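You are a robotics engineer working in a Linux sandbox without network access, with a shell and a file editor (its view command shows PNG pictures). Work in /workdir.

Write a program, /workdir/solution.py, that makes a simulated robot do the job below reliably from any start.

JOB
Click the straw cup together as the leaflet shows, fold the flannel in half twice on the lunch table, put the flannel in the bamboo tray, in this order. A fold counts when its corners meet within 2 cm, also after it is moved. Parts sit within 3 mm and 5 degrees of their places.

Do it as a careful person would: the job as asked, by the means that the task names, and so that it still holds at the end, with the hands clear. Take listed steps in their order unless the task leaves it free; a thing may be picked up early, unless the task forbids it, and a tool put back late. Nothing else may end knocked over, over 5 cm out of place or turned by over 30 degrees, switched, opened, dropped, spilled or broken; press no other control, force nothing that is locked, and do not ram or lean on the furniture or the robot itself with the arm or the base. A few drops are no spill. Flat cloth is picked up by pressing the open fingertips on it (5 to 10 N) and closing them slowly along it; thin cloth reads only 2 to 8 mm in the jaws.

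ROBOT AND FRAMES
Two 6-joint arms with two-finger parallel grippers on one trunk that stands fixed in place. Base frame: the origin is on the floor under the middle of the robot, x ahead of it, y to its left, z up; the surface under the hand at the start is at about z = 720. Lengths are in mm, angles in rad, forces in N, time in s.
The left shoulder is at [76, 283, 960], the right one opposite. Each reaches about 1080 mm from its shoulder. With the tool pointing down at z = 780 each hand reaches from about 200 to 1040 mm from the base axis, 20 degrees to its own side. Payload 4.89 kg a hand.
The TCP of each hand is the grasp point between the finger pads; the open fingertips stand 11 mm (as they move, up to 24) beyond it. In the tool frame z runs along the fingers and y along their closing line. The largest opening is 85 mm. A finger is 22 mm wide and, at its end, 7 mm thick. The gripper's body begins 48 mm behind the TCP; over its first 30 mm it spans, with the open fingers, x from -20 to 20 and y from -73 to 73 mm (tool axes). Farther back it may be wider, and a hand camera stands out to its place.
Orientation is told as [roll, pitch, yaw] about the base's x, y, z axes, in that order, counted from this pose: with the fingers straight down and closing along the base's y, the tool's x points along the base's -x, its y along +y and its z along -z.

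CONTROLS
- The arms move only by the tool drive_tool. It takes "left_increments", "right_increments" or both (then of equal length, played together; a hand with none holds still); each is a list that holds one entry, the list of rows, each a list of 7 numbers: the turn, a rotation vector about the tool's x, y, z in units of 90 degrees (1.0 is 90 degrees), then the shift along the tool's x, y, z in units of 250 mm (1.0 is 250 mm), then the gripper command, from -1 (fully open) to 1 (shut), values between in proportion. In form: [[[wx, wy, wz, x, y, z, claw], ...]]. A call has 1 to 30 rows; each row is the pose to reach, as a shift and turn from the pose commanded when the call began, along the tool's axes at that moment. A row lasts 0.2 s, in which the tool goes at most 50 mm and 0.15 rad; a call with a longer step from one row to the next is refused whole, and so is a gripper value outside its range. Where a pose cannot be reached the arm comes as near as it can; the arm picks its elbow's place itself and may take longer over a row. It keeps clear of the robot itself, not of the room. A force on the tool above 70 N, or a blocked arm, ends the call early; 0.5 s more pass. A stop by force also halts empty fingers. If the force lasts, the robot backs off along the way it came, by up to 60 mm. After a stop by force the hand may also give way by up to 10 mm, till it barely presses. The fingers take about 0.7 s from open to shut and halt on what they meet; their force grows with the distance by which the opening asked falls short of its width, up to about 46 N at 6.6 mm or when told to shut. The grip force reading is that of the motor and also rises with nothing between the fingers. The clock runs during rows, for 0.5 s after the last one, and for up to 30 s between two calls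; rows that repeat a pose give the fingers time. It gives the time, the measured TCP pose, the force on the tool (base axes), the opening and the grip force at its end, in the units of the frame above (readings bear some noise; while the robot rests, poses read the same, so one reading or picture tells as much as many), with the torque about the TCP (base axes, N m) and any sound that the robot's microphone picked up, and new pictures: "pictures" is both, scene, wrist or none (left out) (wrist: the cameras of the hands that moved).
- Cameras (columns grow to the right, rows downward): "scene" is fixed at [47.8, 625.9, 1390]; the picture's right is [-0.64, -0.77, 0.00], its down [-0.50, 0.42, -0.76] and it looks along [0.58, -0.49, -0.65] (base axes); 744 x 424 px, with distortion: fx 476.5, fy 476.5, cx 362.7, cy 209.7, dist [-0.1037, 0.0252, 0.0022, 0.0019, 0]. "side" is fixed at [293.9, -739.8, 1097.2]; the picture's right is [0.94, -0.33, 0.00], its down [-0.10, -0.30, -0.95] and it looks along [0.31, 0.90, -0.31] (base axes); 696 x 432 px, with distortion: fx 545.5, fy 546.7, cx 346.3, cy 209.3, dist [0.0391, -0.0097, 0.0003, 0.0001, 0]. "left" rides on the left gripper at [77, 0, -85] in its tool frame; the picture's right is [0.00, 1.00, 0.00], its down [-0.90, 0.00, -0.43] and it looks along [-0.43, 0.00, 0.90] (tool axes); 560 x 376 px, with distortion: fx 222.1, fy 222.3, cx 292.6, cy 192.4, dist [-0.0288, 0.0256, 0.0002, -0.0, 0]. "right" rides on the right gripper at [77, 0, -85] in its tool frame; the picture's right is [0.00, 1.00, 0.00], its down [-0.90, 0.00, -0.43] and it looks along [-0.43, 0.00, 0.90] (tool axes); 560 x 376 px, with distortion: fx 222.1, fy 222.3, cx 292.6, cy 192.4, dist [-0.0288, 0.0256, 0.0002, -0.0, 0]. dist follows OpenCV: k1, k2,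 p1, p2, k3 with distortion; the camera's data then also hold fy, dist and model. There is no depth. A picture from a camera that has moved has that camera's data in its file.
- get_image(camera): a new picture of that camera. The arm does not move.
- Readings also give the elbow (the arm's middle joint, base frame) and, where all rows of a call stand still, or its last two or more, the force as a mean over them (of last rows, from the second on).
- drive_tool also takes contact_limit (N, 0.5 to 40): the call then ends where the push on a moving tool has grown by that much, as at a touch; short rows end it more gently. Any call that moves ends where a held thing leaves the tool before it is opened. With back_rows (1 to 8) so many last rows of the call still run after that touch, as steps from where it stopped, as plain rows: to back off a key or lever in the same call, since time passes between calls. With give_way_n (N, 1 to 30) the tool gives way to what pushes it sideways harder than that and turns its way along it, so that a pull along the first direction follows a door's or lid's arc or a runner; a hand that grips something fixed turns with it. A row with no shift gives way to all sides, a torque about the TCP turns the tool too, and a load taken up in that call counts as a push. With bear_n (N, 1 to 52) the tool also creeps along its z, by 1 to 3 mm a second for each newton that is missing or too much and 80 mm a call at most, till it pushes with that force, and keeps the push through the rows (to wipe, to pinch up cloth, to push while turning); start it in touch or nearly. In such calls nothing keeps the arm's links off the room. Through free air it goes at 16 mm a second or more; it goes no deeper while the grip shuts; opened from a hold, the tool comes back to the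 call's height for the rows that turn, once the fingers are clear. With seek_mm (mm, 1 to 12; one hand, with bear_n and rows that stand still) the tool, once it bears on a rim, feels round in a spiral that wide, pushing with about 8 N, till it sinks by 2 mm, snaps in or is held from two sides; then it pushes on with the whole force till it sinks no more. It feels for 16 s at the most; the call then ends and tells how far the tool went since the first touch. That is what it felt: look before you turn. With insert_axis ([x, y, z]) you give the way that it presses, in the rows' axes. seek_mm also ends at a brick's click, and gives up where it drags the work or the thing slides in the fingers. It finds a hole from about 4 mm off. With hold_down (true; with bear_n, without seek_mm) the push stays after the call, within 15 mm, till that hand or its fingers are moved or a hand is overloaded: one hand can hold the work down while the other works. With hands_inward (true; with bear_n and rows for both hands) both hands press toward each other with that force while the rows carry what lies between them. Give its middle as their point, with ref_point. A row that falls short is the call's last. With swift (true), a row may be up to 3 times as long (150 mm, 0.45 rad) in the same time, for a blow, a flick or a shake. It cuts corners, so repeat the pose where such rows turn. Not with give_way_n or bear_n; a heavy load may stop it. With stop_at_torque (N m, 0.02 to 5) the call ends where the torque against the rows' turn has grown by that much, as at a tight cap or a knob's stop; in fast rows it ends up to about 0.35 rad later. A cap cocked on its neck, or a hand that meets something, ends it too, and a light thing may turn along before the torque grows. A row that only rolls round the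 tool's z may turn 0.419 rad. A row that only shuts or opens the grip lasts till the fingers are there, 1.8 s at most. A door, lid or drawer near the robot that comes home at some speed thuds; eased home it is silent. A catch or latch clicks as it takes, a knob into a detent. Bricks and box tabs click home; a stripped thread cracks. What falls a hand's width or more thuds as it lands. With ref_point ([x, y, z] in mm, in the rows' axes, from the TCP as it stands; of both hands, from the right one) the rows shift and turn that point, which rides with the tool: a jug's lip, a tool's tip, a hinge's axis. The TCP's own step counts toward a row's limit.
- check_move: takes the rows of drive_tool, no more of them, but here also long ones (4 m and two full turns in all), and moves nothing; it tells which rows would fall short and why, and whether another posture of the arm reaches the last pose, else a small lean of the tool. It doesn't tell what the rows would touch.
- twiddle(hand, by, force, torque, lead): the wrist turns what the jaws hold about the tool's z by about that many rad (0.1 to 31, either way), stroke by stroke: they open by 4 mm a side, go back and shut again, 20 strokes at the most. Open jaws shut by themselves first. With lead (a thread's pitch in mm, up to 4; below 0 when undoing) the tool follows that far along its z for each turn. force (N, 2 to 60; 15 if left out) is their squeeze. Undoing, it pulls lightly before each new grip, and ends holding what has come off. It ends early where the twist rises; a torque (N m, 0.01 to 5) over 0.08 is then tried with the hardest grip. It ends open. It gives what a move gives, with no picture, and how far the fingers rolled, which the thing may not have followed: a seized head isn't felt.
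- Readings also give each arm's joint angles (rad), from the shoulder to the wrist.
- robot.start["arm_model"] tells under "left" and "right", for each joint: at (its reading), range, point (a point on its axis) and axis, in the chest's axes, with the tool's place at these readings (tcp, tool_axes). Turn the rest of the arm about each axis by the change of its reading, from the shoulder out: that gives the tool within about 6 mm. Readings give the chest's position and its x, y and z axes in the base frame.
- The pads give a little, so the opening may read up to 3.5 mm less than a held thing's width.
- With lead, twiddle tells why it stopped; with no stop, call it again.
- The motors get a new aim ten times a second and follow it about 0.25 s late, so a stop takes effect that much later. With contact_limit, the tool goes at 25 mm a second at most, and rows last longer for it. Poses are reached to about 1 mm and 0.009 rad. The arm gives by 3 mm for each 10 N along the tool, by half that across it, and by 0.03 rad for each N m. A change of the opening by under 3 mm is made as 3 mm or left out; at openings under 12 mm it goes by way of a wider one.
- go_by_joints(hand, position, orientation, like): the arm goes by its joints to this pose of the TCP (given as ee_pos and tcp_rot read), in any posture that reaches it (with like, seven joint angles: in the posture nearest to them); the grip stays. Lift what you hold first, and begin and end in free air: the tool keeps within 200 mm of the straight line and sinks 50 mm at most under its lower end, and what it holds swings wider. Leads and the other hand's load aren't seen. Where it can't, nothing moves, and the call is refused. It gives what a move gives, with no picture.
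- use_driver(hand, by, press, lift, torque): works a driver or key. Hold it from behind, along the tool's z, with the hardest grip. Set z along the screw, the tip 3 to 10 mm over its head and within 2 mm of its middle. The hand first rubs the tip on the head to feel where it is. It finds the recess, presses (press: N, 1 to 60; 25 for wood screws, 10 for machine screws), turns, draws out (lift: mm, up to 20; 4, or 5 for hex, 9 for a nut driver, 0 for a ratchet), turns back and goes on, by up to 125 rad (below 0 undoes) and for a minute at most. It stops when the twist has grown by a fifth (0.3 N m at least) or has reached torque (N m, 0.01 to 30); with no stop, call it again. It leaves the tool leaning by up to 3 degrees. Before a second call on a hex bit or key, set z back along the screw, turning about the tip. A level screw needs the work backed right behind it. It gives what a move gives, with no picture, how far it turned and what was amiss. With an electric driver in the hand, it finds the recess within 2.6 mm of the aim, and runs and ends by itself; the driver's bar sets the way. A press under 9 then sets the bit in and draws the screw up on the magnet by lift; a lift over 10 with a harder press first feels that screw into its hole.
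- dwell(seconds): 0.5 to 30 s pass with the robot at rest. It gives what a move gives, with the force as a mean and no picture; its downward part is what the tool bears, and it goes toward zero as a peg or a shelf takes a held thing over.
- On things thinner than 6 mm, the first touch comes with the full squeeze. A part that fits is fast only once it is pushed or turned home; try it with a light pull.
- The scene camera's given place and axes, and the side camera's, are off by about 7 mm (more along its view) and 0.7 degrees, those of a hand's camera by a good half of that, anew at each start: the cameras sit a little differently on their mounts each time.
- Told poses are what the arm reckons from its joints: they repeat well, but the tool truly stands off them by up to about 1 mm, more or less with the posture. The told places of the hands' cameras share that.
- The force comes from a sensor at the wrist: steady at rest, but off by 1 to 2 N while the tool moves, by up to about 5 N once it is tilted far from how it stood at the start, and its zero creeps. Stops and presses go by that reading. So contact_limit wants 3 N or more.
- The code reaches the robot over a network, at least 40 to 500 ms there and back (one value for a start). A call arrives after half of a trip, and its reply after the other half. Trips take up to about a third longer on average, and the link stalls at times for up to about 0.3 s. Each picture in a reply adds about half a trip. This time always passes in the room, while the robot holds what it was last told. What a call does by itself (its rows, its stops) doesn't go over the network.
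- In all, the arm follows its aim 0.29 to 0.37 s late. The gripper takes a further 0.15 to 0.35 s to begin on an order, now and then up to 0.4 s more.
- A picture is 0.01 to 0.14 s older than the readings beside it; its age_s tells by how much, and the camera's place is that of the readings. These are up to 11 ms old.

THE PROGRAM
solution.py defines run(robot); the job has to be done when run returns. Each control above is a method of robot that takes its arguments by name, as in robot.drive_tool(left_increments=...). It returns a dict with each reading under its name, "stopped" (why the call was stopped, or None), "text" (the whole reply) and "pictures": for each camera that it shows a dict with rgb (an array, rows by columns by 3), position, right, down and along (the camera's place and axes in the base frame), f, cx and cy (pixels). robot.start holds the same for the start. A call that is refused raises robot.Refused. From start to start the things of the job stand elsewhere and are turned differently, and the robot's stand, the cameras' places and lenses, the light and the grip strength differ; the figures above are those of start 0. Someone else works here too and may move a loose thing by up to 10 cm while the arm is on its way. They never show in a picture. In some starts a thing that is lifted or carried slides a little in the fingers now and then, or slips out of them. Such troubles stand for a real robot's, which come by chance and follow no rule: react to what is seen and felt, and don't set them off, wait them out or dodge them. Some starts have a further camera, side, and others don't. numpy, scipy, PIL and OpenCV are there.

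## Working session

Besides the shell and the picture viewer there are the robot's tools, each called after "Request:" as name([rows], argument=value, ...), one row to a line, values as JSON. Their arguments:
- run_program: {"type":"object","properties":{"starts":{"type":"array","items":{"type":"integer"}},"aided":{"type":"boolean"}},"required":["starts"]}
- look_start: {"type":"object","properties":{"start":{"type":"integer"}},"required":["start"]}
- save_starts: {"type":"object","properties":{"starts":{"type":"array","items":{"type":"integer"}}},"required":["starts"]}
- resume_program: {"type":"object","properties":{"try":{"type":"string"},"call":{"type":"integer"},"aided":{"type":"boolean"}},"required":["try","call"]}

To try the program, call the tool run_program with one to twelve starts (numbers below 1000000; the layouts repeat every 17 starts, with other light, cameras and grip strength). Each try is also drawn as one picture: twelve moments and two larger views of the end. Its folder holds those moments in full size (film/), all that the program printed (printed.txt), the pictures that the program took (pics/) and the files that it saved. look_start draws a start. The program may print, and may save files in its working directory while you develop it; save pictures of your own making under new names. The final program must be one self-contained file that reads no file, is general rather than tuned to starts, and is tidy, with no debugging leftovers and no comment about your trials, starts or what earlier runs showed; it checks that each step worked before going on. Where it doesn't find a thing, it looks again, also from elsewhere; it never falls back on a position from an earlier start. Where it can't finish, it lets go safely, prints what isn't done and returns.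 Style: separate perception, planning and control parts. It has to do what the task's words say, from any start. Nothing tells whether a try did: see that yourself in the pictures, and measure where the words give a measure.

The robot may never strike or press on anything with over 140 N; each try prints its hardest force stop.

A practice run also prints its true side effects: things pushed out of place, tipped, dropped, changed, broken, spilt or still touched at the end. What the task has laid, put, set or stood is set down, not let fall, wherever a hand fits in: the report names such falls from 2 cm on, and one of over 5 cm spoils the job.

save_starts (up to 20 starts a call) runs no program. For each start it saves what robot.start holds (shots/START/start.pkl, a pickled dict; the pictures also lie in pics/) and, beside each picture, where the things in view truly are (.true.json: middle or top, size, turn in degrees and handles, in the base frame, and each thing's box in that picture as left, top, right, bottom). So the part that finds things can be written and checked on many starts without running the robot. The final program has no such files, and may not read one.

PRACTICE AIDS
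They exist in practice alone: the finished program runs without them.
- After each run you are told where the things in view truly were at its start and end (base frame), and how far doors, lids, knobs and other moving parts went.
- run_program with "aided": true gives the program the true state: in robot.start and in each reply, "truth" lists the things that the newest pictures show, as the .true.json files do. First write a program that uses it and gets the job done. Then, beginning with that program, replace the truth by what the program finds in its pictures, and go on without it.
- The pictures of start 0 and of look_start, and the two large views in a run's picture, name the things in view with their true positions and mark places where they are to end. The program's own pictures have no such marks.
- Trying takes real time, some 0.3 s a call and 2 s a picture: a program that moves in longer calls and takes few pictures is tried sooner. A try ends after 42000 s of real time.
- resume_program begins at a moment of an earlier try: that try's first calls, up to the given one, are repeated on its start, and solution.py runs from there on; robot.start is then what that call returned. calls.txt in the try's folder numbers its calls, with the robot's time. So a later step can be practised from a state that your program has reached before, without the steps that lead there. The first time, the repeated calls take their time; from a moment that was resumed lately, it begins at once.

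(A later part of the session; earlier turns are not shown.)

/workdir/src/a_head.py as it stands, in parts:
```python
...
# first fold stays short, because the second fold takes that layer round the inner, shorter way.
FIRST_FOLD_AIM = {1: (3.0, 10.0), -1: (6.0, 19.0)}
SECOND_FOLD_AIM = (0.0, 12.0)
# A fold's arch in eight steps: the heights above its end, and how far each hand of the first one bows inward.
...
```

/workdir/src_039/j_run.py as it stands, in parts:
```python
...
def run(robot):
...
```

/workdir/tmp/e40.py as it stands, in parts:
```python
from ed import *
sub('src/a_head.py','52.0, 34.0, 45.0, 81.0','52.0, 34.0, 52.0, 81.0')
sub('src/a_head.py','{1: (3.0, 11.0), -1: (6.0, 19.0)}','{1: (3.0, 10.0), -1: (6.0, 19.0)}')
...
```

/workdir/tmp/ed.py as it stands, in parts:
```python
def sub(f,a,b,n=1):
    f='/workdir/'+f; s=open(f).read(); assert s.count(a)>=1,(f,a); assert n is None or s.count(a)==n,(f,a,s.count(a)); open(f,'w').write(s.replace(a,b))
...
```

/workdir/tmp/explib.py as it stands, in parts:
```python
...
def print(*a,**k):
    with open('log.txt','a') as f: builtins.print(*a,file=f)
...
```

```bash
cd /workdir; cat > tmp/st.py <<'E'
import sys,subprocess,re,numpy as np
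T=[];R=[];M=[];names=[]
for b in sys.argv[1:]:
    for blk in subprocess.run(['python3','tmp/fs2.py',b],capture_output=True,text=True).stdout.split(b+'_start')[1:]:
        f=lambda k:[(int(m[1]),np.array(eval(m[2]))) for l in blk.split('\n') if l.strip().startswith(k) for m in re.finditer(r'MAX (\d+) (\[\[.*?\]\])',l)]
        t,r=f('fold_a'),f('put_in')
        if t and r and t[-1][0]<45 and r[-1][0]<60: T.append(t[-1][1]);R.append(r[-1][1]);M.append((t[-1][0],r[-1][0]));names.append(blk.split('\n')[0])
        else: print('odd',blk[:4])
T,R,M=map(np.array,(T,R,M)); np.set_printoptions(precision=1,suppress=True)
V=np.array([n.split()[-1][-1] if len(n.split())>1 and n.split()[-1][-1].isalpha() else '-' for n in names])
for v in sorted(set(V)):
    s=V==v; print('variant',v,'n',s.sum(),'ok',(M[s].max(1)<=20).sum(),M[s].T.tolist())
    for n,A in(('table',T[s]),('tray ',R[s]),('delta',R[s]-T[s])): print('  ',n,A.mean(0).round(1).tolist(),'sd',A.std(0).round(1).tolist())
E
python3 tmp/st.py 040; cd tmp; python3 - <<'E'
from ed import *
sub('src/a_head.py','{1: (3.0, 10.0), -1: (6.0, 19.0)}','{1: (5.0, 6.0), -1: (10.0, 25.0)}')
sub('src/a_head.py','SECOND_FOLD_AIM = (0.0, 12.0)','SECOND_FOLD_AIM = (-1.0, 14.0)')
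E
cd ..; python3 tmp/build.py dbg nocup var
```

```text
variant - n 12 ok 7 [[8, 13, 10, 11, 9, 18, 15, 7, 9, 6, 11, 8], [19, 29, 14, 19, 12, 31, 26, 21, 10, 15, 17, 23]]
   table [[1.1, 1.2], [1.4, 1.4], [1.0, -3.2]] sd [[2.8, 3.0], [2.6, 7.4], [3.4, 4.5]]
   tray  [[-2.6, 6.9], [-5.2, 7.2], [2.9, -3.5]] sd [[3.9, 6.8], [7.0, 6.8], [5.7, 7.4]]
   delta [[-3.7, 5.7], [-6.7, 5.8], [1.9, -0.2]] sd [[4.2, 5.0], [6.8, 3.6], [6.8, 6.4]]
2134 lines
```

Request:
run_program(starts=[352,353,354,355,356,357,358,359,360,361,362,363], aided=true)

```text
start 352: the program ran to its end; ended at 368 s after 112 calls; force stops 0; side effects: none; picture: runs/041_start352/film.png
truly, at the start (base frame, mm): two-handled cup holder middle [682.0, 9.0, 756.0], turned -168.0 degrees; white cup liner middle [690.0, -117.0, 773.0], turned -90.0 degrees; purple name band middle [687.0, -213.0, 735.0], turned -90.0 degrees; blue straw middle [695.0, -290.0, 790.0], turned -90.0 degrees; yellow cup lid middle [600.0, -120.0, 742.0], turned -90.0 degrees; pink mouthpiece middle [595.0, -205.0, 743.0], turned -90.0 degrees; green straw cover middle [600.0, -275.0, 762.0], turned -90.0 degrees; flannel middle [645.0, 245.0, 740.0], its own corners [[550.0, 258.0, 723.0], [632.0, 183.0, 723.0], [820.0, 278.0, 723.0], [613.0, 352.0, 741.0]], 37% lying open; lunch table top [800.0, 150.0, 720.0], turned 180.0 degrees; cloth tray top [576.0, 444.0, 725.0], turned -111.0 degrees; bamboo tray middle [576.0, 444.0, 729.0], turned -111.0 degrees; cup parts board middle [645.0, -195.0, 742.0], turned -90.0 degrees
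truly, at the end (base frame, mm): two-handled cup holder middle [499.0, -369.0, 756.0], turned -90.0 degrees; white cup liner middle [690.0, -117.0, 773.0], turned -90.0 degrees; purple name band middle [687.0, -213.0, 735.0], turned -90.0 degrees; blue straw middle [695.0, -290.0, 790.0], turned -90.0 degrees; yellow cup lid middle [600.0, -120.0, 742.0], turned -90.0 degrees; pink mouthpiece middle [595.0, -205.0, 743.0], turned -90.0 degrees; green straw cover middle [600.0, -275.0, 762.0], turned -90.0 degrees; flannel middle [553.0, 423.0, 738.0], its own corners [[421.0, 371.0, 730.0], [526.0, 522.0, 736.0], [540.0, 529.0, 738.0], [540.0, 529.0, 728.0]], 35% lying open; lunch table top [800.0, 150.0, 720.0], turned 180.0 degrees; cloth tray top [576.0, 444.0, 725.0], turned -111.0 degrees; bamboo tray middle [576.0, 444.0, 729.0], turned -111.0 degrees; cup parts board middle [645.0, -195.0, 742.0], turned -90.0 degrees; straw cup leaflet middle [982.0, 232.0, 853.0], turned -81.0 degrees
Not done: put the flannel in the tray (the flannel hangs over the rim).

start 353: the program ran to its end; ended at 387 s after 108 calls; force stops 0; side effects: none; picture: runs/041_start353/film.png
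truly, at the start (base frame, mm): two-handled cup holder middle [603.0, -72.0, 756.0], turned 84.0 degrees; white cup liner middle [640.0, -217.0, 773.0], turned -90.0 degrees; purple name band middle [637.0, -313.0, 735.0], turned -90.0 degrees; blue straw middle [645.0, -390.0, 790.0], turned -90.0 degrees; yellow cup lid middle [550.0, -220.0, 742.0], turned -90.0 degrees; pink mouthpiece middle [545.0, -305.0, 743.0], turned -90.0 degrees; green straw cover middle [550.0, -375.0, 762.0], turned -90.0 degrees; flannel middle [595.0, 145.0, 738.0], its own corners [[499.0, 157.0, 723.0], [582.0, 83.0, 723.0], [771.0, 176.0, 723.0], [561.0, 251.0, 725.0]], 38% lying open; lunch table top [750.0, 50.0, 720.0], turned 180.0 degrees; cloth tray top [535.0, 386.0, 725.0], turned -96.0 degrees; cup parts board middle [595.0, -295.0, 742.0], turned -90.0 degrees; bamboo tray middle [535.0, 386.0, 729.0], turned -96.0 degrees; straw cup leaflet middle [922.0, -15.0, 853.0], turned -89.0 degrees
truly, at the end (base frame, mm): two-handled cup holder middle [449.0, -470.0, 756.0], turned 90.0 degrees; white cup liner middle [640.0, -217.0, 773.0], turned -90.0 degrees; purple name band middle [637.0, -313.0, 735.0], turned -90.0 degrees; blue straw middle [645.0, -390.0, 790.0], turned -90.0 degrees; yellow cup lid middle [550.0, -220.0, 742.0], turned -90.0 degrees; pink mouthpiece middle [545.0, -305.0, 743.0], turned -90.0 degrees; green straw cover middle [550.0, -375.0, 762.0], turned -90.0 degrees; flannel middle [543.0, 383.0, 737.0], its own corners [[602.0, 457.0, 728.0], [590.0, 458.0, 740.0], [609.0, 451.0, 742.0], [604.0, 456.0, 738.0]], 27% lying open; lunch table top [750.0, 50.0, 720.0], turned 180.0 degrees; cloth tray top [535.0, 386.0, 725.0], turned -96.0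 degrees; bamboo tray middle [535.0, 386.0, 729.0], turned -96.0 degrees; cup parts board middle [595.0, -295.0, 742.0], turned -90.0 degrees

start 354: the program ran to its end; ended at 354 s after 98 calls; force stops 0; side effects: none; picture: runs/041_start354/film.png
truly, at the start (base frame, mm): two-handled cup holder middle [623.0, -137.0, 756.0], turned 17.0 degrees; white cup liner middle [640.0, -267.0, 773.0], turned -90.0 degrees; purple name band middle [637.0, -363.0, 735.0], turned -90.0 degrees; blue straw middle [645.0, -440.0, 790.0], turned -90.0 degrees; yellow cup lid middle [550.0, -270.0, 742.0], turned -90.0 degrees; pink mouthpiece middle [699.0, -269.0, 728.0], turned -23.0 degrees; green straw cover middle [550.0, -425.0, 762.0], turned -90.0 degrees; flannel middle [596.0, 94.0, 739.0], its own corners [[500.0, 107.0, 723.0], [582.0, 33.0, 723.0], [770.0, 128.0, 723.0], [566.0, 199.0, 724.0]], 36% lying open; lunch table top [750.0, 0.0, 720.0], turned 180.0 degrees; cloth tray top [584.0, 306.0, 725.0], turned -105.0 degrees; bamboo tray middle [584.0, 306.0, 729.0], turned -105.0 degrees; cup parts board middle [595.0, -345.0, 742.0], turned -90.0 degrees; straw cup leaflet middle [914.0, 86.0, 853.0], turned -83.0 degrees
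truly, at the end (base frame, mm): two-handled cup holder middle [447.0, -519.0, 756.0], turned 90.0 degrees; white cup liner middle [640.0, -267.0, 773.0], turned -90.0 degrees; purple name band middle [637.0, -363.0, 735.0], turned -90.0 degrees; blue straw middle [645.0, -440.0, 790.0], turned -90.0 degrees; yellow cup lid middle [550.0, -270.0, 742.0], turned -90.0 degrees; pink mouthpiece middle [699.0, -269.0, 728.0], turned -23.0 degrees; green straw cover middle [550.0, -425.0, 762.0], turned -90.0 degrees; flannel middle [590.0, 298.0, 738.0], its own corners [[657.0, 369.0, 728.0], [643.0, 369.0, 750.0], [660.0, 359.0, 738.0], [653.0, 368.0, 734.0]], 27% lying open; lunch table top [750.0, 0.0, 720.0], turned 180.0 degrees; cloth tray top [584.0, 306.0, 725.0], turned -105.0 degrees; bamboo tray middle [584.0, 306.0, 729.0], turned -105.0 degrees; cup parts board middle [595.0, -345.0, 742.0], turned -90.0 degrees; straw cup leaflet middle [914.0, 86.0, 853.0], turned -83.0 degrees

start 355: the program ran to its end; ended at 345 s after 96 calls; force stops 0; side effects: none; picture: runs/041_start355/film.png
truly, at the start (base frame, mm): two-handled cup holder middle [709.0, -53.0, 756.0], turned 176.0 degrees; white cup liner middle [690.0, -167.0, 773.0], turned -90.0 degrees; purple name band middle [687.0, -263.0, 735.0], turned -90.0 degrees; blue straw middle [695.0, -340.0, 790.0], turned -90.0 degrees; yellow cup lid middle [600.0, -170.0, 742.0], turned -90.0 degrees; pink mouthpiece middle [595.0, -255.0, 743.0], turned -90.0 degrees; green straw cover middle [600.0, -325.0, 762.0], turned -90.0 degrees; flannel middle [645.0, 195.0, 739.0], its own corners [[550.0, 208.0, 723.0], [632.0, 133.0, 723.0], [819.0, 223.0, 723.0], [607.0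, 297.0, 740.0]], 36% lying open; lunch table top [800.0, 100.0, 720.0], turned -180.0 degrees; cloth tray top [599.0, 415.0, 725.0], turned -111.0 degrees; bamboo tray middle [599.0, 415.0, 729.0], turned -111.0 degrees; cup parts board middle [645.0, -245.0, 742.0], turned -90.0 degrees
truly, at the end (base frame, mm): two-handled cup holder middle [498.0, -419.0, 756.0], turned 90.0 degrees; white cup liner middle [690.0, -167.0, 773.0], turned -90.0 degrees; purple name band middle [687.0, -263.0, 735.0], turned -90.0 degrees; blue straw middle [695.0, -340.0, 790.0], turned -90.0 degrees; yellow cup lid middle [600.0, -170.0, 742.0], turned -90.0 degrees; pink mouthpiece middle [595.0, -255.0, 743.0], turned -90.0 degrees; green straw cover middle [600.0, -325.0, 762.0], turned -90.0 degrees; flannel middle [592.0, 426.0, 739.0], its own corners [[582.0, 512.0, 728.0], [569.0, 509.0, 747.0], [577.0, 520.0, 737.0], [570.0, 520.0, 731.0]], 27% lying open; lunch table top [800.0, 100.0, 720.0], turned -180.0 degrees; cloth tray top [599.0, 416.0, 725.0], turned -111.0 degrees; bamboo tray middle [599.0, 416.0, 729.0], turned -111.0 degrees; cup parts board middle [645.0, -245.0, 742.0], turned -90.0 degrees; straw cup leaflet middle [974.0, 219.0, 853.0], turned -77.0 degrees

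start 356: the program ran to its end; ended at 326 s after 97 calls; force stops 0; side effects: none; picture: runs/041_start356/film.png
truly, at the start (base frame, mm): two-handled cup holder middle [776.0, -101.0, 756.0], turned -129.0 degrees; white cup liner middle [755.0, -272.0, 773.0], turned -96.0 degrees; purple name band middle [742.0, -367.0, 735.0], turned -96.0 degrees; blue straw middle [742.0, -445.0, 790.0], turned -96.0 degrees; yellow cup lid middle [665.0, -265.0, 742.0], turned -96.0 degrees; pink mouthpiece middle [651.0, -349.0, 743.0], turned -96.0 degrees; green straw cover middle [649.0, -419.0, 762.0], turned -96.0 degrees; flannel middle [695.0, 95.0, 738.0], its own corners [[599.0, 107.0, 723.0], [682.0, 33.0, 723.0], [871.0, 126.0, 723.0], [661.0, 201.0, 725.0]], 38% lying open; lunch table top [850.0, 0.0, 720.0], turned 180.0 degrees; cloth tray top [654.0, 338.0, 725.0], turned -57.0 degrees; cup parts board middle [702.0, -345.0, 742.0], turned -96.0 degrees; bamboo tray middle [654.0, 338.0, 729.0], turned -57.0 degrees
truly, at the end (base frame, mm): two-handled cup holder middle [548.0, -528.0, 756.0], turned -90.0 degrees; white cup liner middle [755.0, -272.0, 773.0], turned -96.0 degrees; purple name band middle [742.0, -367.0, 735.0], turned -96.0 degrees; blue straw middle [742.0, -445.0, 790.0], turned -96.0 degrees; yellow cup lid middle [665.0, -265.0, 742.0], turned -96.0 degrees; pink mouthpiece middle [651.0, -349.0, 743.0], turned -96.0 degrees; green straw cover middle [649.0, -419.0, 762.0], turned -96.0 degrees; flannel middle [653.0, 338.0, 738.0], its own corners [[662.0, 432.0, 728.0], [653.0, 429.0, 741.0], [672.0, 432.0, 736.0], [657.0, 430.0, 734.0]], 27% lying open; lunch table top [850.0, 0.0, 720.0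], turned 180.0 degrees; cloth tray top [654.0, 338.0, 725.0], turned -57.0 degrees; bamboo tray middle [654.0, 338.0, 729.0], turned -57.0 degrees; cup parts board middle [702.0, -345.0, 742.0], turned -96.0 degrees

start 357: the program ran to its end; ended at 325 s after 97 calls; force stops 0; side effects: none; picture: runs/041_start357/film.png
truly, at the start (base frame, mm): two-handled cup holder middle [649.0, -45.0, 756.0], turned -11.0 degrees; white cup liner middle [646.0, -169.0, 773.0], turned -93.0 degrees; purple name band middle [639.0, -264.0, 735.0], turned -93.0 degrees; blue straw middle [644.0, -342.0, 790.0], turned -93.0 degrees; yellow cup lid middle [556.0, -168.0, 742.0], turned -93.0 degrees; pink mouthpiece middle [548.0, -252.0, 743.0], turned -93.0 degrees; green straw cover middle [549.0, -322.0, 762.0], turned -93.0 degrees; flannel middle [595.0, 195.0, 738.0], its own corners [[499.0, 207.0, 723.0], [582.0, 133.0, 723.0], [771.0, 226.0, 723.0], [561.0, 301.0, 725.0]], 38% lying open; lunch table top [750.0, 100.0, 720.0], turned 180.0 degrees; cloth tray top [519.0, 421.0, 725.0], turned -70.0 degrees; cup parts board middle [598.0, -245.0, 742.0], turned -93.0 degrees; bamboo tray middle [519.0, 421.0, 729.0], turned -70.0 degrees; straw cup leaflet middle [914.0, 163.0, 853.0], turned -75.0 degrees
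truly, at the end (base frame, mm): two-handled cup holder middle [450.0, -422.0, 756.0], turned -90.0 degrees; white cup liner middle [646.0, -169.0, 773.0], turned -93.0 degrees; purple name band middle [639.0, -264.0, 735.0], turned -93.0 degrees; blue straw middle [644.0, -342.0, 790.0], turned -93.0 degrees; yellow cup lid middle [556.0, -168.0, 742.0], turned -93.0 degrees; pink mouthpiece middle [548.0, -252.0, 743.0], turned -93.0 degrees; green straw cover middle [549.0, -322.0, 762.0], turned -93.0 degrees; flannel middle [517.0, 427.0, 738.0], its own corners [[549.0, 520.0, 728.0], [550.0, 503.0, 751.0], [546.0, 514.0, 740.0], [549.0, 520.0, 734.0]], 27% lying open; lunch table top [750.0, 100.0, 720.0], turned 180.0 degrees; cloth tray top [519.0, 421.0, 725.0], turned -70.0 degrees; bamboo tray middle [519.0, 421.0, 729.0], turned -70.0 degrees; cup parts board middle [598.0, -245.0, 742.0], turned -93.0 degrees; straw cup leaflet middle [914.0, 163.0, 853.0], turned -75.0 degrees

start 358: the program ran to its end; ended at 335 s after 96 calls; force stops 0; side effects: none; picture: runs/041_start358/film.png
truly, at the start (base frame, mm): two-handled cup holder middle [673.0, -20.0, 756.0], turned 111.0 degrees; white cup liner middle [690.0, -167.0, 773.0], turned -90.0 degrees; purple name band middle [687.0, -263.0, 735.0], turned -90.0 degrees; blue straw middle [695.0, -340.0, 790.0], turned -90.0 degrees; yellow cup lid middle [600.0, -170.0, 742.0], turned -90.0 degrees; pink mouthpiece middle [595.0, -255.0, 743.0], turned -90.0 degrees; green straw cover middle [600.0, -325.0, 762.0], turned -90.0 degrees; flannel middle [645.0, 195.0, 738.0], its own corners [[549.0, 207.0, 723.0], [632.0, 133.0, 723.0], [821.0, 226.0, 723.0], [611.0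, 301.0, 725.0]], 38% lying open; lunch table top [800.0, 100.0, 720.0], turned 180.0 degrees; cloth tray top [665.0, 436.0, 725.0], turned -86.0 degrees; bamboo tray middle [665.0, 436.0, 729.0], turned -86.0 degrees; cup parts board middle [645.0, -245.0, 742.0], turned -90.0 degrees
truly, at the end (base frame, mm): two-handled cup holder middle [496.0, -420.0, 756.0], turned 90.0 degrees; white cup liner middle [690.0, -167.0, 773.0], turned -90.0 degrees; purple name band middle [687.0, -263.0, 735.0], turned -90.0 degrees; blue straw middle [695.0, -340.0, 790.0], turned -90.0 degrees; yellow cup lid middle [600.0, -170.0, 742.0], turned -90.0 degrees; pink mouthpiece middle [595.0, -255.0, 743.0], turned -90.0 degrees; green straw cover middle [600.0, -325.0, 762.0], turned -90.0 degrees; flannel middle [675.0, 440.0, 737.0], its own corners [[730.0, 523.0, 728.0], [728.0, 510.0, 749.0], [741.0, 511.0, 738.0], [732.0, 519.0, 734.0]], 27% lying open; lunch table top [800.0, 100.0, 720.0], turned 180.0 degrees; cloth tray top [665.0, 436.0, 725.0], turned -86.0 degrees; bamboo tray middle [665.0, 436.0, 729.0], turned -86.0 degrees; cup parts board middle [645.0, -245.0, 742.0], turned -90.0 degrees

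start 359: the program ran to its end; ended at 326 s after 97 calls; force stops 0; side effects: none; picture: runs/041_start359/film.png
truly, at the start (base frame, mm): two-handled cup holder middle [623.0, -55.0, 756.0], turned -2.0 degrees; white cup liner middle [590.0, -217.0, 773.0], turned -90.0 degrees; purple name band middle [587.0, -313.0, 735.0], turned -90.0 degrees; blue straw middle [595.0, -390.0, 790.0], turned -90.0 degrees; yellow cup lid middle [500.0, -220.0, 742.0], turned -90.0 degrees; pink mouthpiece middle [495.0, -305.0, 743.0], turned -90.0 degrees; green straw cover middle [500.0, -375.0, 762.0], turned -90.0 degrees; flannel middle [545.0, 143.0, 740.0], its own corners [[450.0, 157.0, 723.0], [532.0, 83.0, 723.0], [719.0, 176.0, 723.0], [507.0, 241.0, 757.0]], 35% lying open; lunch table top [700.0, 50.0, 720.0], turned 180.0 degrees; cloth tray top [563.0, 322.0, 725.0], turned -93.0 degrees; bamboo tray middle [563.0, 322.0, 729.0], turned -93.0 degrees; cup parts board middle [545.0, -295.0, 742.0], turned -90.0 degrees; straw cup leaflet middle [868.0, 147.0, 853.0], turned -104.0 degrees
truly, at the end (base frame, mm): two-handled cup holder middle [400.0, -470.0, 756.0], turned -90.0 degrees; white cup liner middle [590.0, -217.0, 773.0], turned -90.0 degrees; purple name band middle [587.0, -313.0, 735.0], turned -90.0 degrees; blue straw middle [595.0, -390.0, 790.0], turned -90.0 degrees; yellow cup lid middle [500.0, -220.0, 742.0], turned -90.0 degrees; pink mouthpiece middle [495.0, -305.0, 743.0], turned -90.0 degrees; green straw cover middle [500.0, -375.0, 762.0], turned -90.0 degrees; flannel middle [561.0, 318.0, 738.0], its own corners [[622.0, 391.0, 728.0], [618.0, 390.0, 753.0], [626.0, 387.0, 742.0], [611.0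, 376.0, 732.0]], 27% lying open; lunch table top [700.0, 50.0, 720.0], turned 180.0 degrees; cloth tray top [563.0, 322.0, 725.0], turned -93.0 degrees; bamboo tray middle [563.0, 322.0, 729.0], turned -93.0 degrees; cup parts board middle [545.0, -295.0, 742.0], turned -90.0 degrees; straw cup leaflet middle [868.0, 147.0, 853.0], turned -104.0 degrees

start 360: the program ran to its end; ended at 340 s after 98 calls; force stops 0; side effects: none; picture: runs/041_start360/film.png
truly, at the start (base frame, mm): two-handled cup holder middle [764.0, -62.0, 756.0], turned -139.0 degrees; white cup liner middle [761.0, -222.0, 773.0], turned -95.0 degrees; purple name band middle [750.0, -317.0, 735.0], turned -95.0 degrees; blue straw middle [752.0, -395.0, 790.0], turned -95.0 degrees; yellow cup lid middle [671.0, -218.0, 742.0], turned -95.0 degrees; pink mouthpiece middle [659.0, -302.0, 743.0], turned -95.0 degrees; green straw cover middle [658.0, -372.0, 762.0], turned -95.0 degrees; flannel middle [695.0, 145.0, 738.0], its own corners [[599.0, 157.0, 723.0], [682.0, 83.0, 723.0], [871.0, 176.0, 723.0], [661.0, 251.0, 725.0]], 38% lying open; lunch table top [850.0, 50.0, 720.0], turned 180.0 degrees; cloth tray top [612.0, 354.0, 725.0], turned -65.0 degrees; cup parts board middle [710.0, -296.0, 742.0], turned -95.0 degrees; bamboo tray middle [612.0, 354.0, 729.0], turned -65.0 degrees
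truly, at the end (base frame, mm): two-handled cup holder middle [547.0, -477.0, 756.0], turned -90.0 degrees; white cup liner middle [761.0, -222.0, 773.0], turned -95.0 degrees; purple name band middle [750.0, -317.0, 735.0], turned -95.0 degrees; blue straw middle [752.0, -395.0, 790.0], turned -95.0 degrees; yellow cup lid middle [671.0, -218.0, 742.0], turned -95.0 degrees; pink mouthpiece middle [659.0, -302.0, 743.0], turned -95.0 degrees; green straw cover middle [658.0, -372.0, 762.0], turned -95.0 degrees; flannel middle [616.0, 363.0, 737.0], its own corners [[628.0, 459.0, 728.0], [629.0, 450.0, 745.0], [648.0, 454.0, 737.0], [631.0, 458.0, 733.0]], 28% lying open; lunch table top [850.0, 50.0, 720.0], turned 180.0 degrees; cloth tray top [612.0, 354.0, 725.0], turned -65.0 degrees; bamboo tray middle [612.0, 354.0, 729.0], turned -65.0 degrees; cup parts board middle [710.0, -296.0, 742.0], turned -95.0 degrees

start 361: the program ran to its end; ended at 380 s after 113 calls; force stops 0; side effects: none; picture: runs/041_start361/film.png
truly, at the start (base frame, mm): two-handled cup holder middle [733.0, -114.0, 756.0], turned 162.0 degrees; white cup liner middle [740.0, -267.0, 773.0], turned -90.0 degrees; purple name band middle [737.0, -363.0, 735.0], turned -90.0 degrees; blue straw middle [745.0, -440.0, 790.0], turned -90.0 degrees; yellow cup lid middle [650.0, -270.0, 742.0], turned -90.0 degrees; pink mouthpiece middle [586.0, -273.0, 728.0], turned -20.0 degrees; green straw cover middle [650.0, -425.0, 762.0], turned -90.0 degrees; flannel middle [695.0, 95.0, 738.0], its own corners [[599.0, 107.0, 723.0], [682.0, 33.0, 723.0], [871.0, 126.0, 723.0], [661.0, 201.0, 725.0]], 38% lying open; lunch table top [850.0, 0.0, 720.0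], turned 180.0 degrees; cloth tray top [611.0, 342.0, 725.0], turned -60.0 degrees; cup parts board middle [695.0, -345.0, 742.0], turned -90.0 degrees; bamboo tray middle [611.0, 342.0, 729.0], turned -60.0 degrees
truly, at the end (base frame, mm): two-handled cup holder middle [549.0, -519.0, 756.0], turned 90.0 degrees; white cup liner middle [740.0, -267.0, 773.0], turned -90.0 degrees; purple name band middle [737.0, -363.0, 735.0], turned -90.0 degrees; blue straw middle [745.0, -440.0, 790.0], turned -90.0 degrees; yellow cup lid middle [650.0, -270.0, 742.0], turned -90.0 degrees; pink mouthpiece middle [586.0, -273.0, 728.0], turned -20.0 degrees; green straw cover middle [650.0, -425.0, 762.0], turned -90.0 degrees; flannel middle [613.0, 348.0, 737.0], its own corners [[629.0, 442.0, 728.0], [619.0, 439.0, 747.0], [631.0, 440.0, 739.0], [634.0, 442.0, 733.0]], 27% lying open; lunch table top [850.0, 0.0, 720.0], turned 180.0 degrees; cloth tray top [611.0, 342.0, 725.0], turned -60.0 degrees; bamboo tray middle [611.0, 342.0, 729.0], turned -60.0 degrees; cup parts board middle [695.0, -345.0, 742.0], turned -90.0 degrees

start 362: the program ran to its end; ended at 331 s after 101 calls; force stops 0; side effects: none; picture: runs/041_start362/film.png
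truly, at the start (base frame, mm): two-handled cup holder middle [703.0, -32.0, 756.0], turned 85.0 degrees; white cup liner middle [746.0, -168.0, 773.0], turned -94.0 degrees; purple name band middle [736.0, -263.0, 735.0], turned -94.0 degrees; blue straw middle [739.0, -341.0, 790.0], turned -94.0 degrees; yellow cup lid middle [656.0, -165.0, 742.0], turned -94.0 degrees; pink mouthpiece middle [645.0, -249.0, 743.0], turned -94.0 degrees; green straw cover middle [645.0, -319.0, 762.0], turned -94.0 degrees; flannel middle [696.0, 194.0, 739.0], its own corners [[600.0, 207.0, 723.0], [682.0, 133.0, 723.0], [871.0, 224.0, 723.0], [663.0, 288.0, 757.0]], 36% lying open; lunch table top [850.0, 100.0, 720.0], turned 180.0 degrees; cloth tray top [705.0, 381.0, 725.0], turned -86.0 degrees; cup parts board middle [696.0, -243.0, 742.0], turned -94.0 degrees; bamboo tray middle [705.0, 381.0, 729.0], turned -86.0 degrees
truly, at the end (base frame, mm): two-handled cup holder middle [546.0, -425.0, 756.0], turned 90.0 degrees; white cup liner middle [746.0, -168.0, 773.0], turned -94.0 degrees; purple name band middle [736.0, -263.0, 735.0], turned -94.0 degrees; blue straw middle [739.0, -341.0, 790.0], turned -94.0 degrees; yellow cup lid middle [656.0, -165.0, 742.0], turned -94.0 degrees; pink mouthpiece middle [645.0, -249.0, 743.0], turned -94.0 degrees; green straw cover middle [645.0, -319.0, 762.0], turned -94.0 degrees; flannel middle [702.0, 380.0, 737.0], its own corners [[759.0, 455.0, 728.0], [754.0, 456.0, 747.0], [769.0, 444.0, 741.0], [768.0, 454.0, 738.0]], 27% lying open; lunch table top [850.0, 100.0, 720.0], turned 180.0 degrees; cloth tray top [705.0, 381.0, 725.0], turned -86.0 degrees; bamboo tray middle [705.0, 381.0, 729.0], turned -86.0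 degrees; cup parts board middle [696.0, -243.0, 742.0], turned -94.0 degrees; straw cup leaflet middle [1005.0, 68.0, 853.0], turned -102.0 degrees

start 363: the program ran to its end; ended at 359 s after 101 calls; force stops 0; side effects: none; picture: runs/041_start363/film.png
truly, at the start (base frame, mm): two-handled cup holder middle [713.0, -18.0, 756.0], turned 83.0 degrees; white cup liner middle [745.0, -168.0, 773.0], turned -84.0 degrees; purple name band middle [751.0, -263.0, 735.0], turned -84.0 degrees; blue straw middle [767.0, -339.0, 790.0], turned -84.0 degrees; yellow cup lid middle [656.0, -179.0, 742.0], turned -84.0 degrees; pink mouthpiece middle [577.0, -191.0, 728.0], turned -60.0 degrees; green straw cover middle [671.0, -334.0, 762.0], turned -84.0 degrees; flannel middle [695.0, 195.0, 738.0], its own corners [[599.0, 207.0, 723.0], [682.0, 133.0, 723.0], [871.0, 226.0, 723.0], [665.0, 300.0, 724.0]], 37% lying open; lunch table top [850.0, 100.0, 720.0], turned 180.0 degrees; cloth tray top [651.0, 406.0, 725.0], turned -83.0 degrees; bamboo tray middle [651.0, 406.0, 729.0], turned -83.0 degrees; cup parts board middle [708.0, -250.0, 742.0], turned -84.0 degrees
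truly, at the end (base frame, mm): two-handled cup holder middle [546.0, -432.0, 756.0], turned 90.0 degrees; white cup liner middle [745.0, -168.0, 773.0], turned -84.0 degrees; purple name band middle [751.0, -263.0, 735.0], turned -84.0 degrees; blue straw middle [767.0, -339.0, 790.0], turned -84.0 degrees; yellow cup lid middle [656.0, -179.0, 742.0], turned -84.0 degrees; pink mouthpiece middle [577.0, -191.0, 728.0], turned -60.0 degrees; green straw cover middle [671.0, -334.0, 762.0], turned -84.0 degrees; flannel middle [652.0, 405.0, 739.0], its own corners [[702.0, 485.0, 728.0], [700.0, 483.0, 748.0], [688.0, 484.0, 741.0], [709.0, 481.0, 731.0]], 26% lying open; lunch table top [850.0, 100.0, 720.0], turned 180.0 degrees; cloth tray top [651.0, 406.0, 725.0], turned -83.0 degrees; bamboo tray middle [651.0, 406.0, 729.0], turned -83.0 degrees; cup parts board middle [708.0, -250.0, 742.0], turned -84.0 degrees; straw cup leaflet middle [1029.0, 120.0, 853.0], turned -104.0 degrees
```

```bash
cd /workdir; python3 tmp/fs2.py 041; python3 tmp/st.py 041
```

```text
041_start352 12 
   spread: (0.37 y268 t55) (0.4 y114 t52) f4/-0 g3.5 f4/-0 g3.8 (1.0 y97 t12 [293,298,298,298]r8) 
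   fold_o: f5/-0 f4/-1 g2.4 z22,13 g-4,5 s-7,36 t31 [289,143,300,145]r8 
   fold_a: f7/-0 g6.6 MAX 7 [[-1,-5],[-6,-5],[-1,-7]] z[3,17,21,31] t43 [144,146,139,142]r8 
   put_in: f15/1 g11.5 MAX 198 [[-91,175],[-91,175],[-79,166]] z[10,8,18,16] t35 [224,166,180,139]r26 !!nel hangs over the rim
041_start353 13 
   spread: (0.38 y167 t55) (0.42 y11 t50) f4/-1 g5.1 f4/-1 g7.4 (1.0 y-24 t14 [296,294,300,302]r10) 
   fold_o: SLIDE (1.0 y12 t14 [302,288,300,301]r7) f5/-0 f4/-1 g2.7 z14,12 g3,10 s1,33 t29 [296,144,303,145]r8 
   fold_a: f7/-0 g7.0 MAX 13 [[4,2],[3,8],[5,-4]] z[3,9,17,31] t35 [159,144,151,148]r9 
   put_in: f13/-0 g12.9 MAX 20 [[-1,2],[-7,6],[2,-12]] z[8,18,22,20] t38 [149,157,163,160]r16
041_start354 14 
   spread: (0.36 y117 t55) (0.39 y-38 t52) f7/-0 g4.0 f4/-0 g6.5 (1.0 y-50 t12 [293,298,298,298]r8) 
   fold_o: f5/-0 f5/-0 g3.5 z17,15 g2,11 s-11,40 t42 [288,144,299,144]r13 
   fold_a: f8/-0 g6.8 MAX 15 [[3,-10],[3,5],[0,-9]] z[3,8,14,32] t42 [165,132,138,142]r12 
   put_in: f13/-1 g12.0 MAX 20 [[-1,-4],[-10,3],[1,-14]] z[8,14,18,30] t43 [141,138,154,160]r15
041_start355 15 
   spread: (0.36 y215 t55) (0.42 y72 t52) f4/-0 g3.6 f4/-0 g6.4 (1.0 y66 t11 [293,299,298,300]r7) 
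   fold_o: f5/-0 f5/-0 g3.6 z18,12 g6,12 s-5,39 t32 [292,142,298,149]r11 
   fold_a: f7/-0 g6.4 MAX 9 [[7,-2],[9,0],[5,-4]] z[3,8,16,33] t36 [149,150,152,146]r8 
   put_in: f14/-1 g11.6 MAX 14 [[14,0],[9,4],[9,-10]] z[8,11,17,27] t41 [161,140,153,150]r14
041_start356 16 
   spread: (0.38 y117 t55) (0.41 y-34 t51) f4/-0 g3.6 f4/-0 g5.1 (1.0 y-42 t12 [297,295,297,300]r9) 
   fold_o: f5/-0 f5/-0 g2.4 z15,14 g5,5 s-8,30 t26 [290,143,301,148]r9 
   fold_a: f7/-0 g6.9 MAX 8 [[7,-5],[7,3],[5,-1]] z[3,7,13,32] t37 [148,147,156,144]r10 
   put_in: f14/-1 g11.1 MAX 19 [[2,-5],[-6,8],[3,-9]] z[8,14,16,21] t39 [148,152,158,164]r19
041_start357 0 
   spread: (0.38 y217 t55) (0.4 y69 t50) f8/-0 g3.6 f4/-0 g7.1 (0.99 y80 t13 [293,300,299,298]r8) 
   fold_o: f5/0 f5/0 g2.7 z18,17 g2,5 s-7,41 t40 [293,144,299,145]r8 
   fold_a: f8/-0 g6.3 MAX 19 [[5,-6],[12,-15],[5,-8]] z[3,9,14,32] t39 [138,154,143,143]r4 
   put_in: f15/-1 g13.2 MAX 17 [[0,0],[-4,-5],[-16,-6]] z[8,14,20,31] t41 [150,147,151,141]r7
041_start358 1 
   spread: (0.38 y217 t55) (0.38 y72 t51) f4/-0 g4.8 f4/-0 g7.2 (1.0 y78 t14 [293,298,294,299]r7) 
   fold_o: f4/-0 f4/-1 g4.0 z18,14 g6,13 s-5,37 t28 [290,141,301,149]r20 
   fold_a: f8/-1 g6.8 MAX 15 [[7,-2],[15,0],[3,2]] z[3,7,12,32] t38 [143,150,151,146]r11 
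   put_in: f14/-1 g12.3 MAX 16 [[-4,1],[-13,9],[-13,-4]] z[8,14,18,29] t39 [148,145,157,158]r15
041_start359 2 
   spread: (0.35 y164 t54) (0.44 y16 t46) f5/0 g4.8 f4/-0 g5.6 (1.0 y7 t13 [292,297,299,298]r7) 
   fold_o: f5/-0 f5/1 g2.4 z25,12 g-5,11 s-5,37 t31 [292,141,300,146]r55 
   fold_a: f7/-0 g6.4 MAX 6 [[3,0],[4,-1],[-1,-4]] z[3,11,17,34] t40 [146,147,144,141]r9 
   put_in: f13/-1 g11.6 MAX 19 [[-14,-12],[-4,4],[-1,-4]] z[8,12,22,33] t40 [157,153,154,159]r11
041_start360 3 
   spread: (0.38 y167 t55) (0.41 y14 t51) f4/-1 g4.0 f4/0 g6.5 (1.0 y8 t11 [298,296,297,299]r7) 
   fold_o: f5/0 f4/-1 g2.4 z14,12 g2,6 s-2,29 t30 [290,145,303,147]r9 
   fold_a: f8/0 g7.2 MAX 14 [[3,-1],[1,11],[7,-1]] z[3,9,14,27] t34 [158,149,149,150]r8 
   put_in: f14/0 g10.8 MAX 21 [[-3,2],[-15,14],[-8,-4]] z[8,13,17,25] t35 [144,150,156,167]r17
041_start361 4 
   spread: (0.38 y117 t55) (0.42 y-40 t50) f4/-1 g3.6 f4/-0 g6.5 (1.0 y-47 t12 [295,299,299,299]r7) 
   fold_o: f5/-0 f4/-1 g3.6 z16,16 g-2,5 s-3,34 t29 [292,143,301,146]r8 
   fold_a: f7/-1 g6.5 MAX 10 [[0,-2],[1,-5],[1,-10]] z[3,9,19,32] t34 [147,155,143,146]r9 
   put_in: f14/-0 g11.5 MAX 15 [[-3,4],[-3,0],[3,-10]] z[8,13,19,27] t33 [150,146,152,153]r12
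041_start362 5 
   spread: (0.36 y213 t55) (0.41 y68 t49) f4/-1 g3.6 f4/-1 g4.8 (1.0 y50 t12 [294,297,298,300]r8) 
   fold_o: SLIDE (1.0 y69 t9 [302,291,299,299]r6) f5/-0 f5/-0 g3.6 z22,14 g-2,5 s-5,35 t29 [297,142,300,145]r7 
   fold_a: f7/-1 g6.3 MAX 10 [[0,-3],[-3,-4],[1,-10]] z[3,20,25,40] t40 [146,149,143,142]r7 
   put_in: f14/-1 g11.7 MAX 19 [[-2,9],[-12,9],[1,-5]] z[8,18,21,27] t39 [161,156,165,158]r13
041_start363 6 
   spread: (0.37 y216 t55) (0.41 y64 t50) f5/-0 g5.8 f4/-1 g3.6 (1.0 y32 t13 [294,295,296,300]r9) 
   fold_o: SLIDE (1.0 y63 t13 [301,289,299,300]r8) f5/-0 f5/-0 g2.9 z19,14 g-2,8 s3,46 t38 [301,142,297,144]r10 
   fold_a: f6/-1 g6.8 MAX 24 [[0,4],[9,-19],[-2,-1]] z[3,11,14,32] t40 [138,153,143,140]r7 
   put_in: f14/-1 g13.7 MAX 21 [[-6,6],[2,-14],[-1,-2]] z[8,11,21,28] t45 [159,153,150,143]r8
odd 352 
variant - n 11 ok 9 [[13, 15, 9, 8, 19, 15, 6, 14, 10, 10, 24], [20, 20, 14, 19, 17, 16, 19, 21, 15, 19, 21]]
   table [[3.5, -2.3], [5.5, -1.5], [2.6, -4.5]] sd [[2.6, 3.6], [5.1, 8.6], [2.8, 4.0]]
   tray  [[-1.6, 0.3], [-5.7, 3.5], [-1.8, -7.3]] sd [[6.3, 5.4], [6.7, 7.3], [7.1, 3.7]]
   delta [[-5.2, 2.5], [-11.3, 5.0], [-4.5, -2.7]] sd [[5.6, 5.6], [7.0, 4.3], [8.2, 4.1]]
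```

```bash
cd /workdir; sed -n '/>> put_in_tray/,$p' runs/041_start352/log.txt | cut -c1-200 | head -34; ls runs/041_start352/pics | tail -8; grep -n "CLOTH" runs/041_start352/log.txt | tail -3; cat tmp/packs.py
```

```text
>> put_in_tray
>> carry_to_tray
>> find_tray
   323.8 r n15 [569.0, -334.1, 260.0] > [569.8, -334.2, 258.0] y0 l0 F[-0.8, -0.3, 0.9] g85.0/0.1  
   325.9 l n7 [698.4, 455.9, 305.1] > [698.3, 455.4, 305.3] y-0 l8 F[-0.3, -0.2, 0.6] g85.0/0.1 wrist  
<< find_rectangle (.) Rect([570.9, 436.4, 18.0] 70.0)
<< find_tray  Rect([570.9, 436.4, 18.0] 70.0)
   TRUE tray ([576.0, 444.0, 729.0], 69.0)
>> pinch .
   329.5 l n12 [493.7, 206.3, 54.0] > [493.7, 205.7, 54.2] y50 l6 F[-0.1, -0.1, 0.9] g85.0/0.0  
>> feel_heights left .
   330.6 l n2 [493.7, 206.3, 38.0] > [493.9, 205.9, 38.2] y50 l6 F[0.2, 0.4, 0.7] g85.0/0.0  
   333.0 l n12 [493.7, 206.3, 3.0] > [494.2, 205.4, 20.8] y50 l6 F[-0.4, -0.3, 2.2] g85.0/0.5 3.5 stopped in row 9 (left hand): the force on the tool changed by as much as w 
   334.1 l n2 [493.4, 206.5, 27.0] > [492.5, 206.4, 26.8] y50 l16 F[-0.3, -0.5, 0.5] g85.0/0.3  
   335.3 l n12 [493.4, 206.5, -8.0] > [493.4, 206.4, 25.6] y50 l16 F[-0.1, -0.5, 1.4] g85.0/0.4 3.5 stopped in row 3 (left hand): the force on the tool changed by as much as w 
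<< feel_heights  (14.75, 1.32)
   342.0 l n30 [507.0, 194.9, 26.8] > [506.6, 196.2, 30.0] y50 l15 F[-1.6, 1.3, 9.1] g39.2/1.7  
   348.9 l n26 [514.0, 189.0, 29.1] > [513.3, 189.8, 30.6] y50 l30 F[-0.4, 0.0, 6.7] g11.9/30.9  
   350.0 l n2 [514.0, 189.0, 44.1] > [513.9, 189.7, 43.4] y50 l30 F[-0.8, -0.4, -0.3] g11.5/30.0  
<< pinch  14.75
   352.1 l n7 [523.9, 180.6, 63.2] > [523.4, 180.9, 62.8] y50 l10 F[0.9, -0.2, 0.6] g11.2/26.9  
   357.9 l n25 [563.8, 454.5, 60.2] > [563.3, 454.9, 58.5] y25 l10 F[1.2, -1.2, 0.7] g11.2/26.7  
   360.6 l n10 [552.0, 479.8, 107.1] > [552.0, 480.3, 105.7] y25 l10 F[0.6, -0.8, 0.3] g70.3/0.0  
>> find_tray
   363.1 l n9 [698.4, 455.9, 305.1] > [697.8, 457.5, 303.7] y-0 l8 F[0.0, -0.5, 0.0] g85.0/0.1 wrist  
<< find_rectangle (.) Rect([570.1, 434.1, 18.0] 70.0)
<< find_tray  Rect([570.1, 434.1, 18.0] 70.0)
   TRUE tray ([576.0, 444.0, 729.0], 69.0)
>> observe left [570.1, 434.1, 18.0] 12 300
   365.7 l n7 [634.5, 434.1, 205.1] > [634.2, 434.1, 205.3] y-0 l8 F[0.2, -0.2, -0.2] g85.0/0.0 wrist  
<< find_flannel . Patch(whole False area 0.354 c [553.0, 415.0] hd -30.0 sides [252.0, 183.0, 159.0, 142.0] rag 32 corners [[534.0, 539.0], [424.0, 312.0], [606.0, 330.0], [662.0, 479.0]] tips [[534.2
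   367.6 l n5 [617.0, 415.2, 240.1] > [617.5, 415.5, 240.1] y0 l8 F[0.5, -0.6, 0.3] g85.0/0.1 wrist  
<< find_flannel . Patch(whole True area 0.361 c [550.0, 415.0] hd -33.1 sides [224.0, 166.0, 180.0, 139.0] rag 26 corners [[536.0, 539.0], [434.0, 339.0], [598.0, 311.0], [662.0, 480.0]] tips [[536.3,
<< observe  Patch(whole True area 0.361 c [550.0, 415.0] hd -33.1 sides [224.0, 166.0, 180.0, 139.0] rag 26 corners [[536.0, 539.0], [434.0, 339.0], [598.0, 311.0], [662.0, 480.0]] tips [[536.3, 529.6
128_left.json
128_left.png
142_left.json
142_left.png
143_left.json
143_left.png
144_left.json
144_left.png
204:   CLOTH seen [[462.0, 236.0, 3.0], [484.0, -52.0, 4.0], [479.0, -16.0, 13.0], [466.0, 229.0, 22.0]] open 0.51 top 31.0 c [544.0, 97.0] max 289
228:   CLOTH seen [[463.0, 235.0, 3.0], [465.0, 228.0, 31.0], [469.0, 231.0, 21.0], [464.0, 230.0, 17.0]] open 0.25 top 43.0 c [538.0, 170.0] max 7
264:   CLOTH seen [[421.0, 371.0, 10.0], [526.0, 522.0, 16.0], [540.0, 529.0, 18.0], [540.0, 529.0, 8.0]] open 0.35 top 35.0 c [553.0, 423.0] max 198
import sys,glob,json,re,cv2,numpy as np
sys.path.insert(0,'/workdir/tmp'); from mont import mont
ims=[]
def top(f,c,half,z,px=1.3):
    j=json.load(open(f[:-4]+'.json')); im=cv2.imread(f)
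    R=np.column_stack([j['right'],j['down'],j['along']]); p=np.array(j['position'])
    r=np.arange(half[0],-half[0],-1/px); q=np.arange(half[1],-half[1],-1/px)
    P=np.stack(np.broadcast_arrays(c[0]+r[:,None],c[1]+q[None,:],720.+z),-1)
    L=(P-p)@R; K=np.array([[j['f'],0,j['cx']],[0,j.get('fy',j['f']),j['cy']],[0,0,1]])
    uv=cv2.projectPoints(L.reshape(-1,3),np.zeros(3),np.zeros(3),K,np.array(j['dist'],float))[0].reshape(L.shape[0],L.shape[1],2).astype(np.float32)
    return cv2.remap(im,uv,None,cv2.INTER_CUBIC)
for d in sorted(glob.glob(f'/workdir/runs/{sys.argv[1]}_start*')):
    if len(sys.argv)>2 and d.split('start')[1] not in sys.argv[2:]: continue
    pics=sorted(glob.glob(d+'/pics/*_*.png')); L=open(d+'/log.txt').read()
    seq=[f for f in pics if re.search(r'_(left|right)',f) and '/000_' not in f]
    marks=[m for m in re.finditer(r'^   [\d.]+ [lr] n.* wrist .*$',L,re.M)]
    seq=seq[-len(marks):]; got=[]
    for f,m in zip(seq,marks):
        nxt=L[m.end():m.end()+1500].split('\n')
        if m.start()<L.find('>> fold_once') or not nxt[1].startswith('<< find_flannel') or 'whole True' not in nxt[1]: continue
        a=float(re.search(r'area ([\d.]+)',nxt[1])[1]); c=eval(re.search(r' c (\[.*?\])',nxt[1])[1])
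        if a<.7: got.append((f,c,a))
    if not got: continue
    parts=[top(f,c,(100,170 if a>.4 else 105),8 if a>.4 else 15) for f,c,a in got[:3]]
    im=np.clip((np.hstack(parts).astype(float)-60)*1.4,0,255).astype(np.uint8)
    cv2.putText(im,d[-3:],(5,20),0,.7,(255,0,0),2); ims.append(im)
W=max(i.shape[1] for i in ims); ims=[np.pad(i,((0,0),(0,W-i.shape[1]),(0,0))) for i in ims]
mont(ims,'/workdir/tmp/m.png',2)
```

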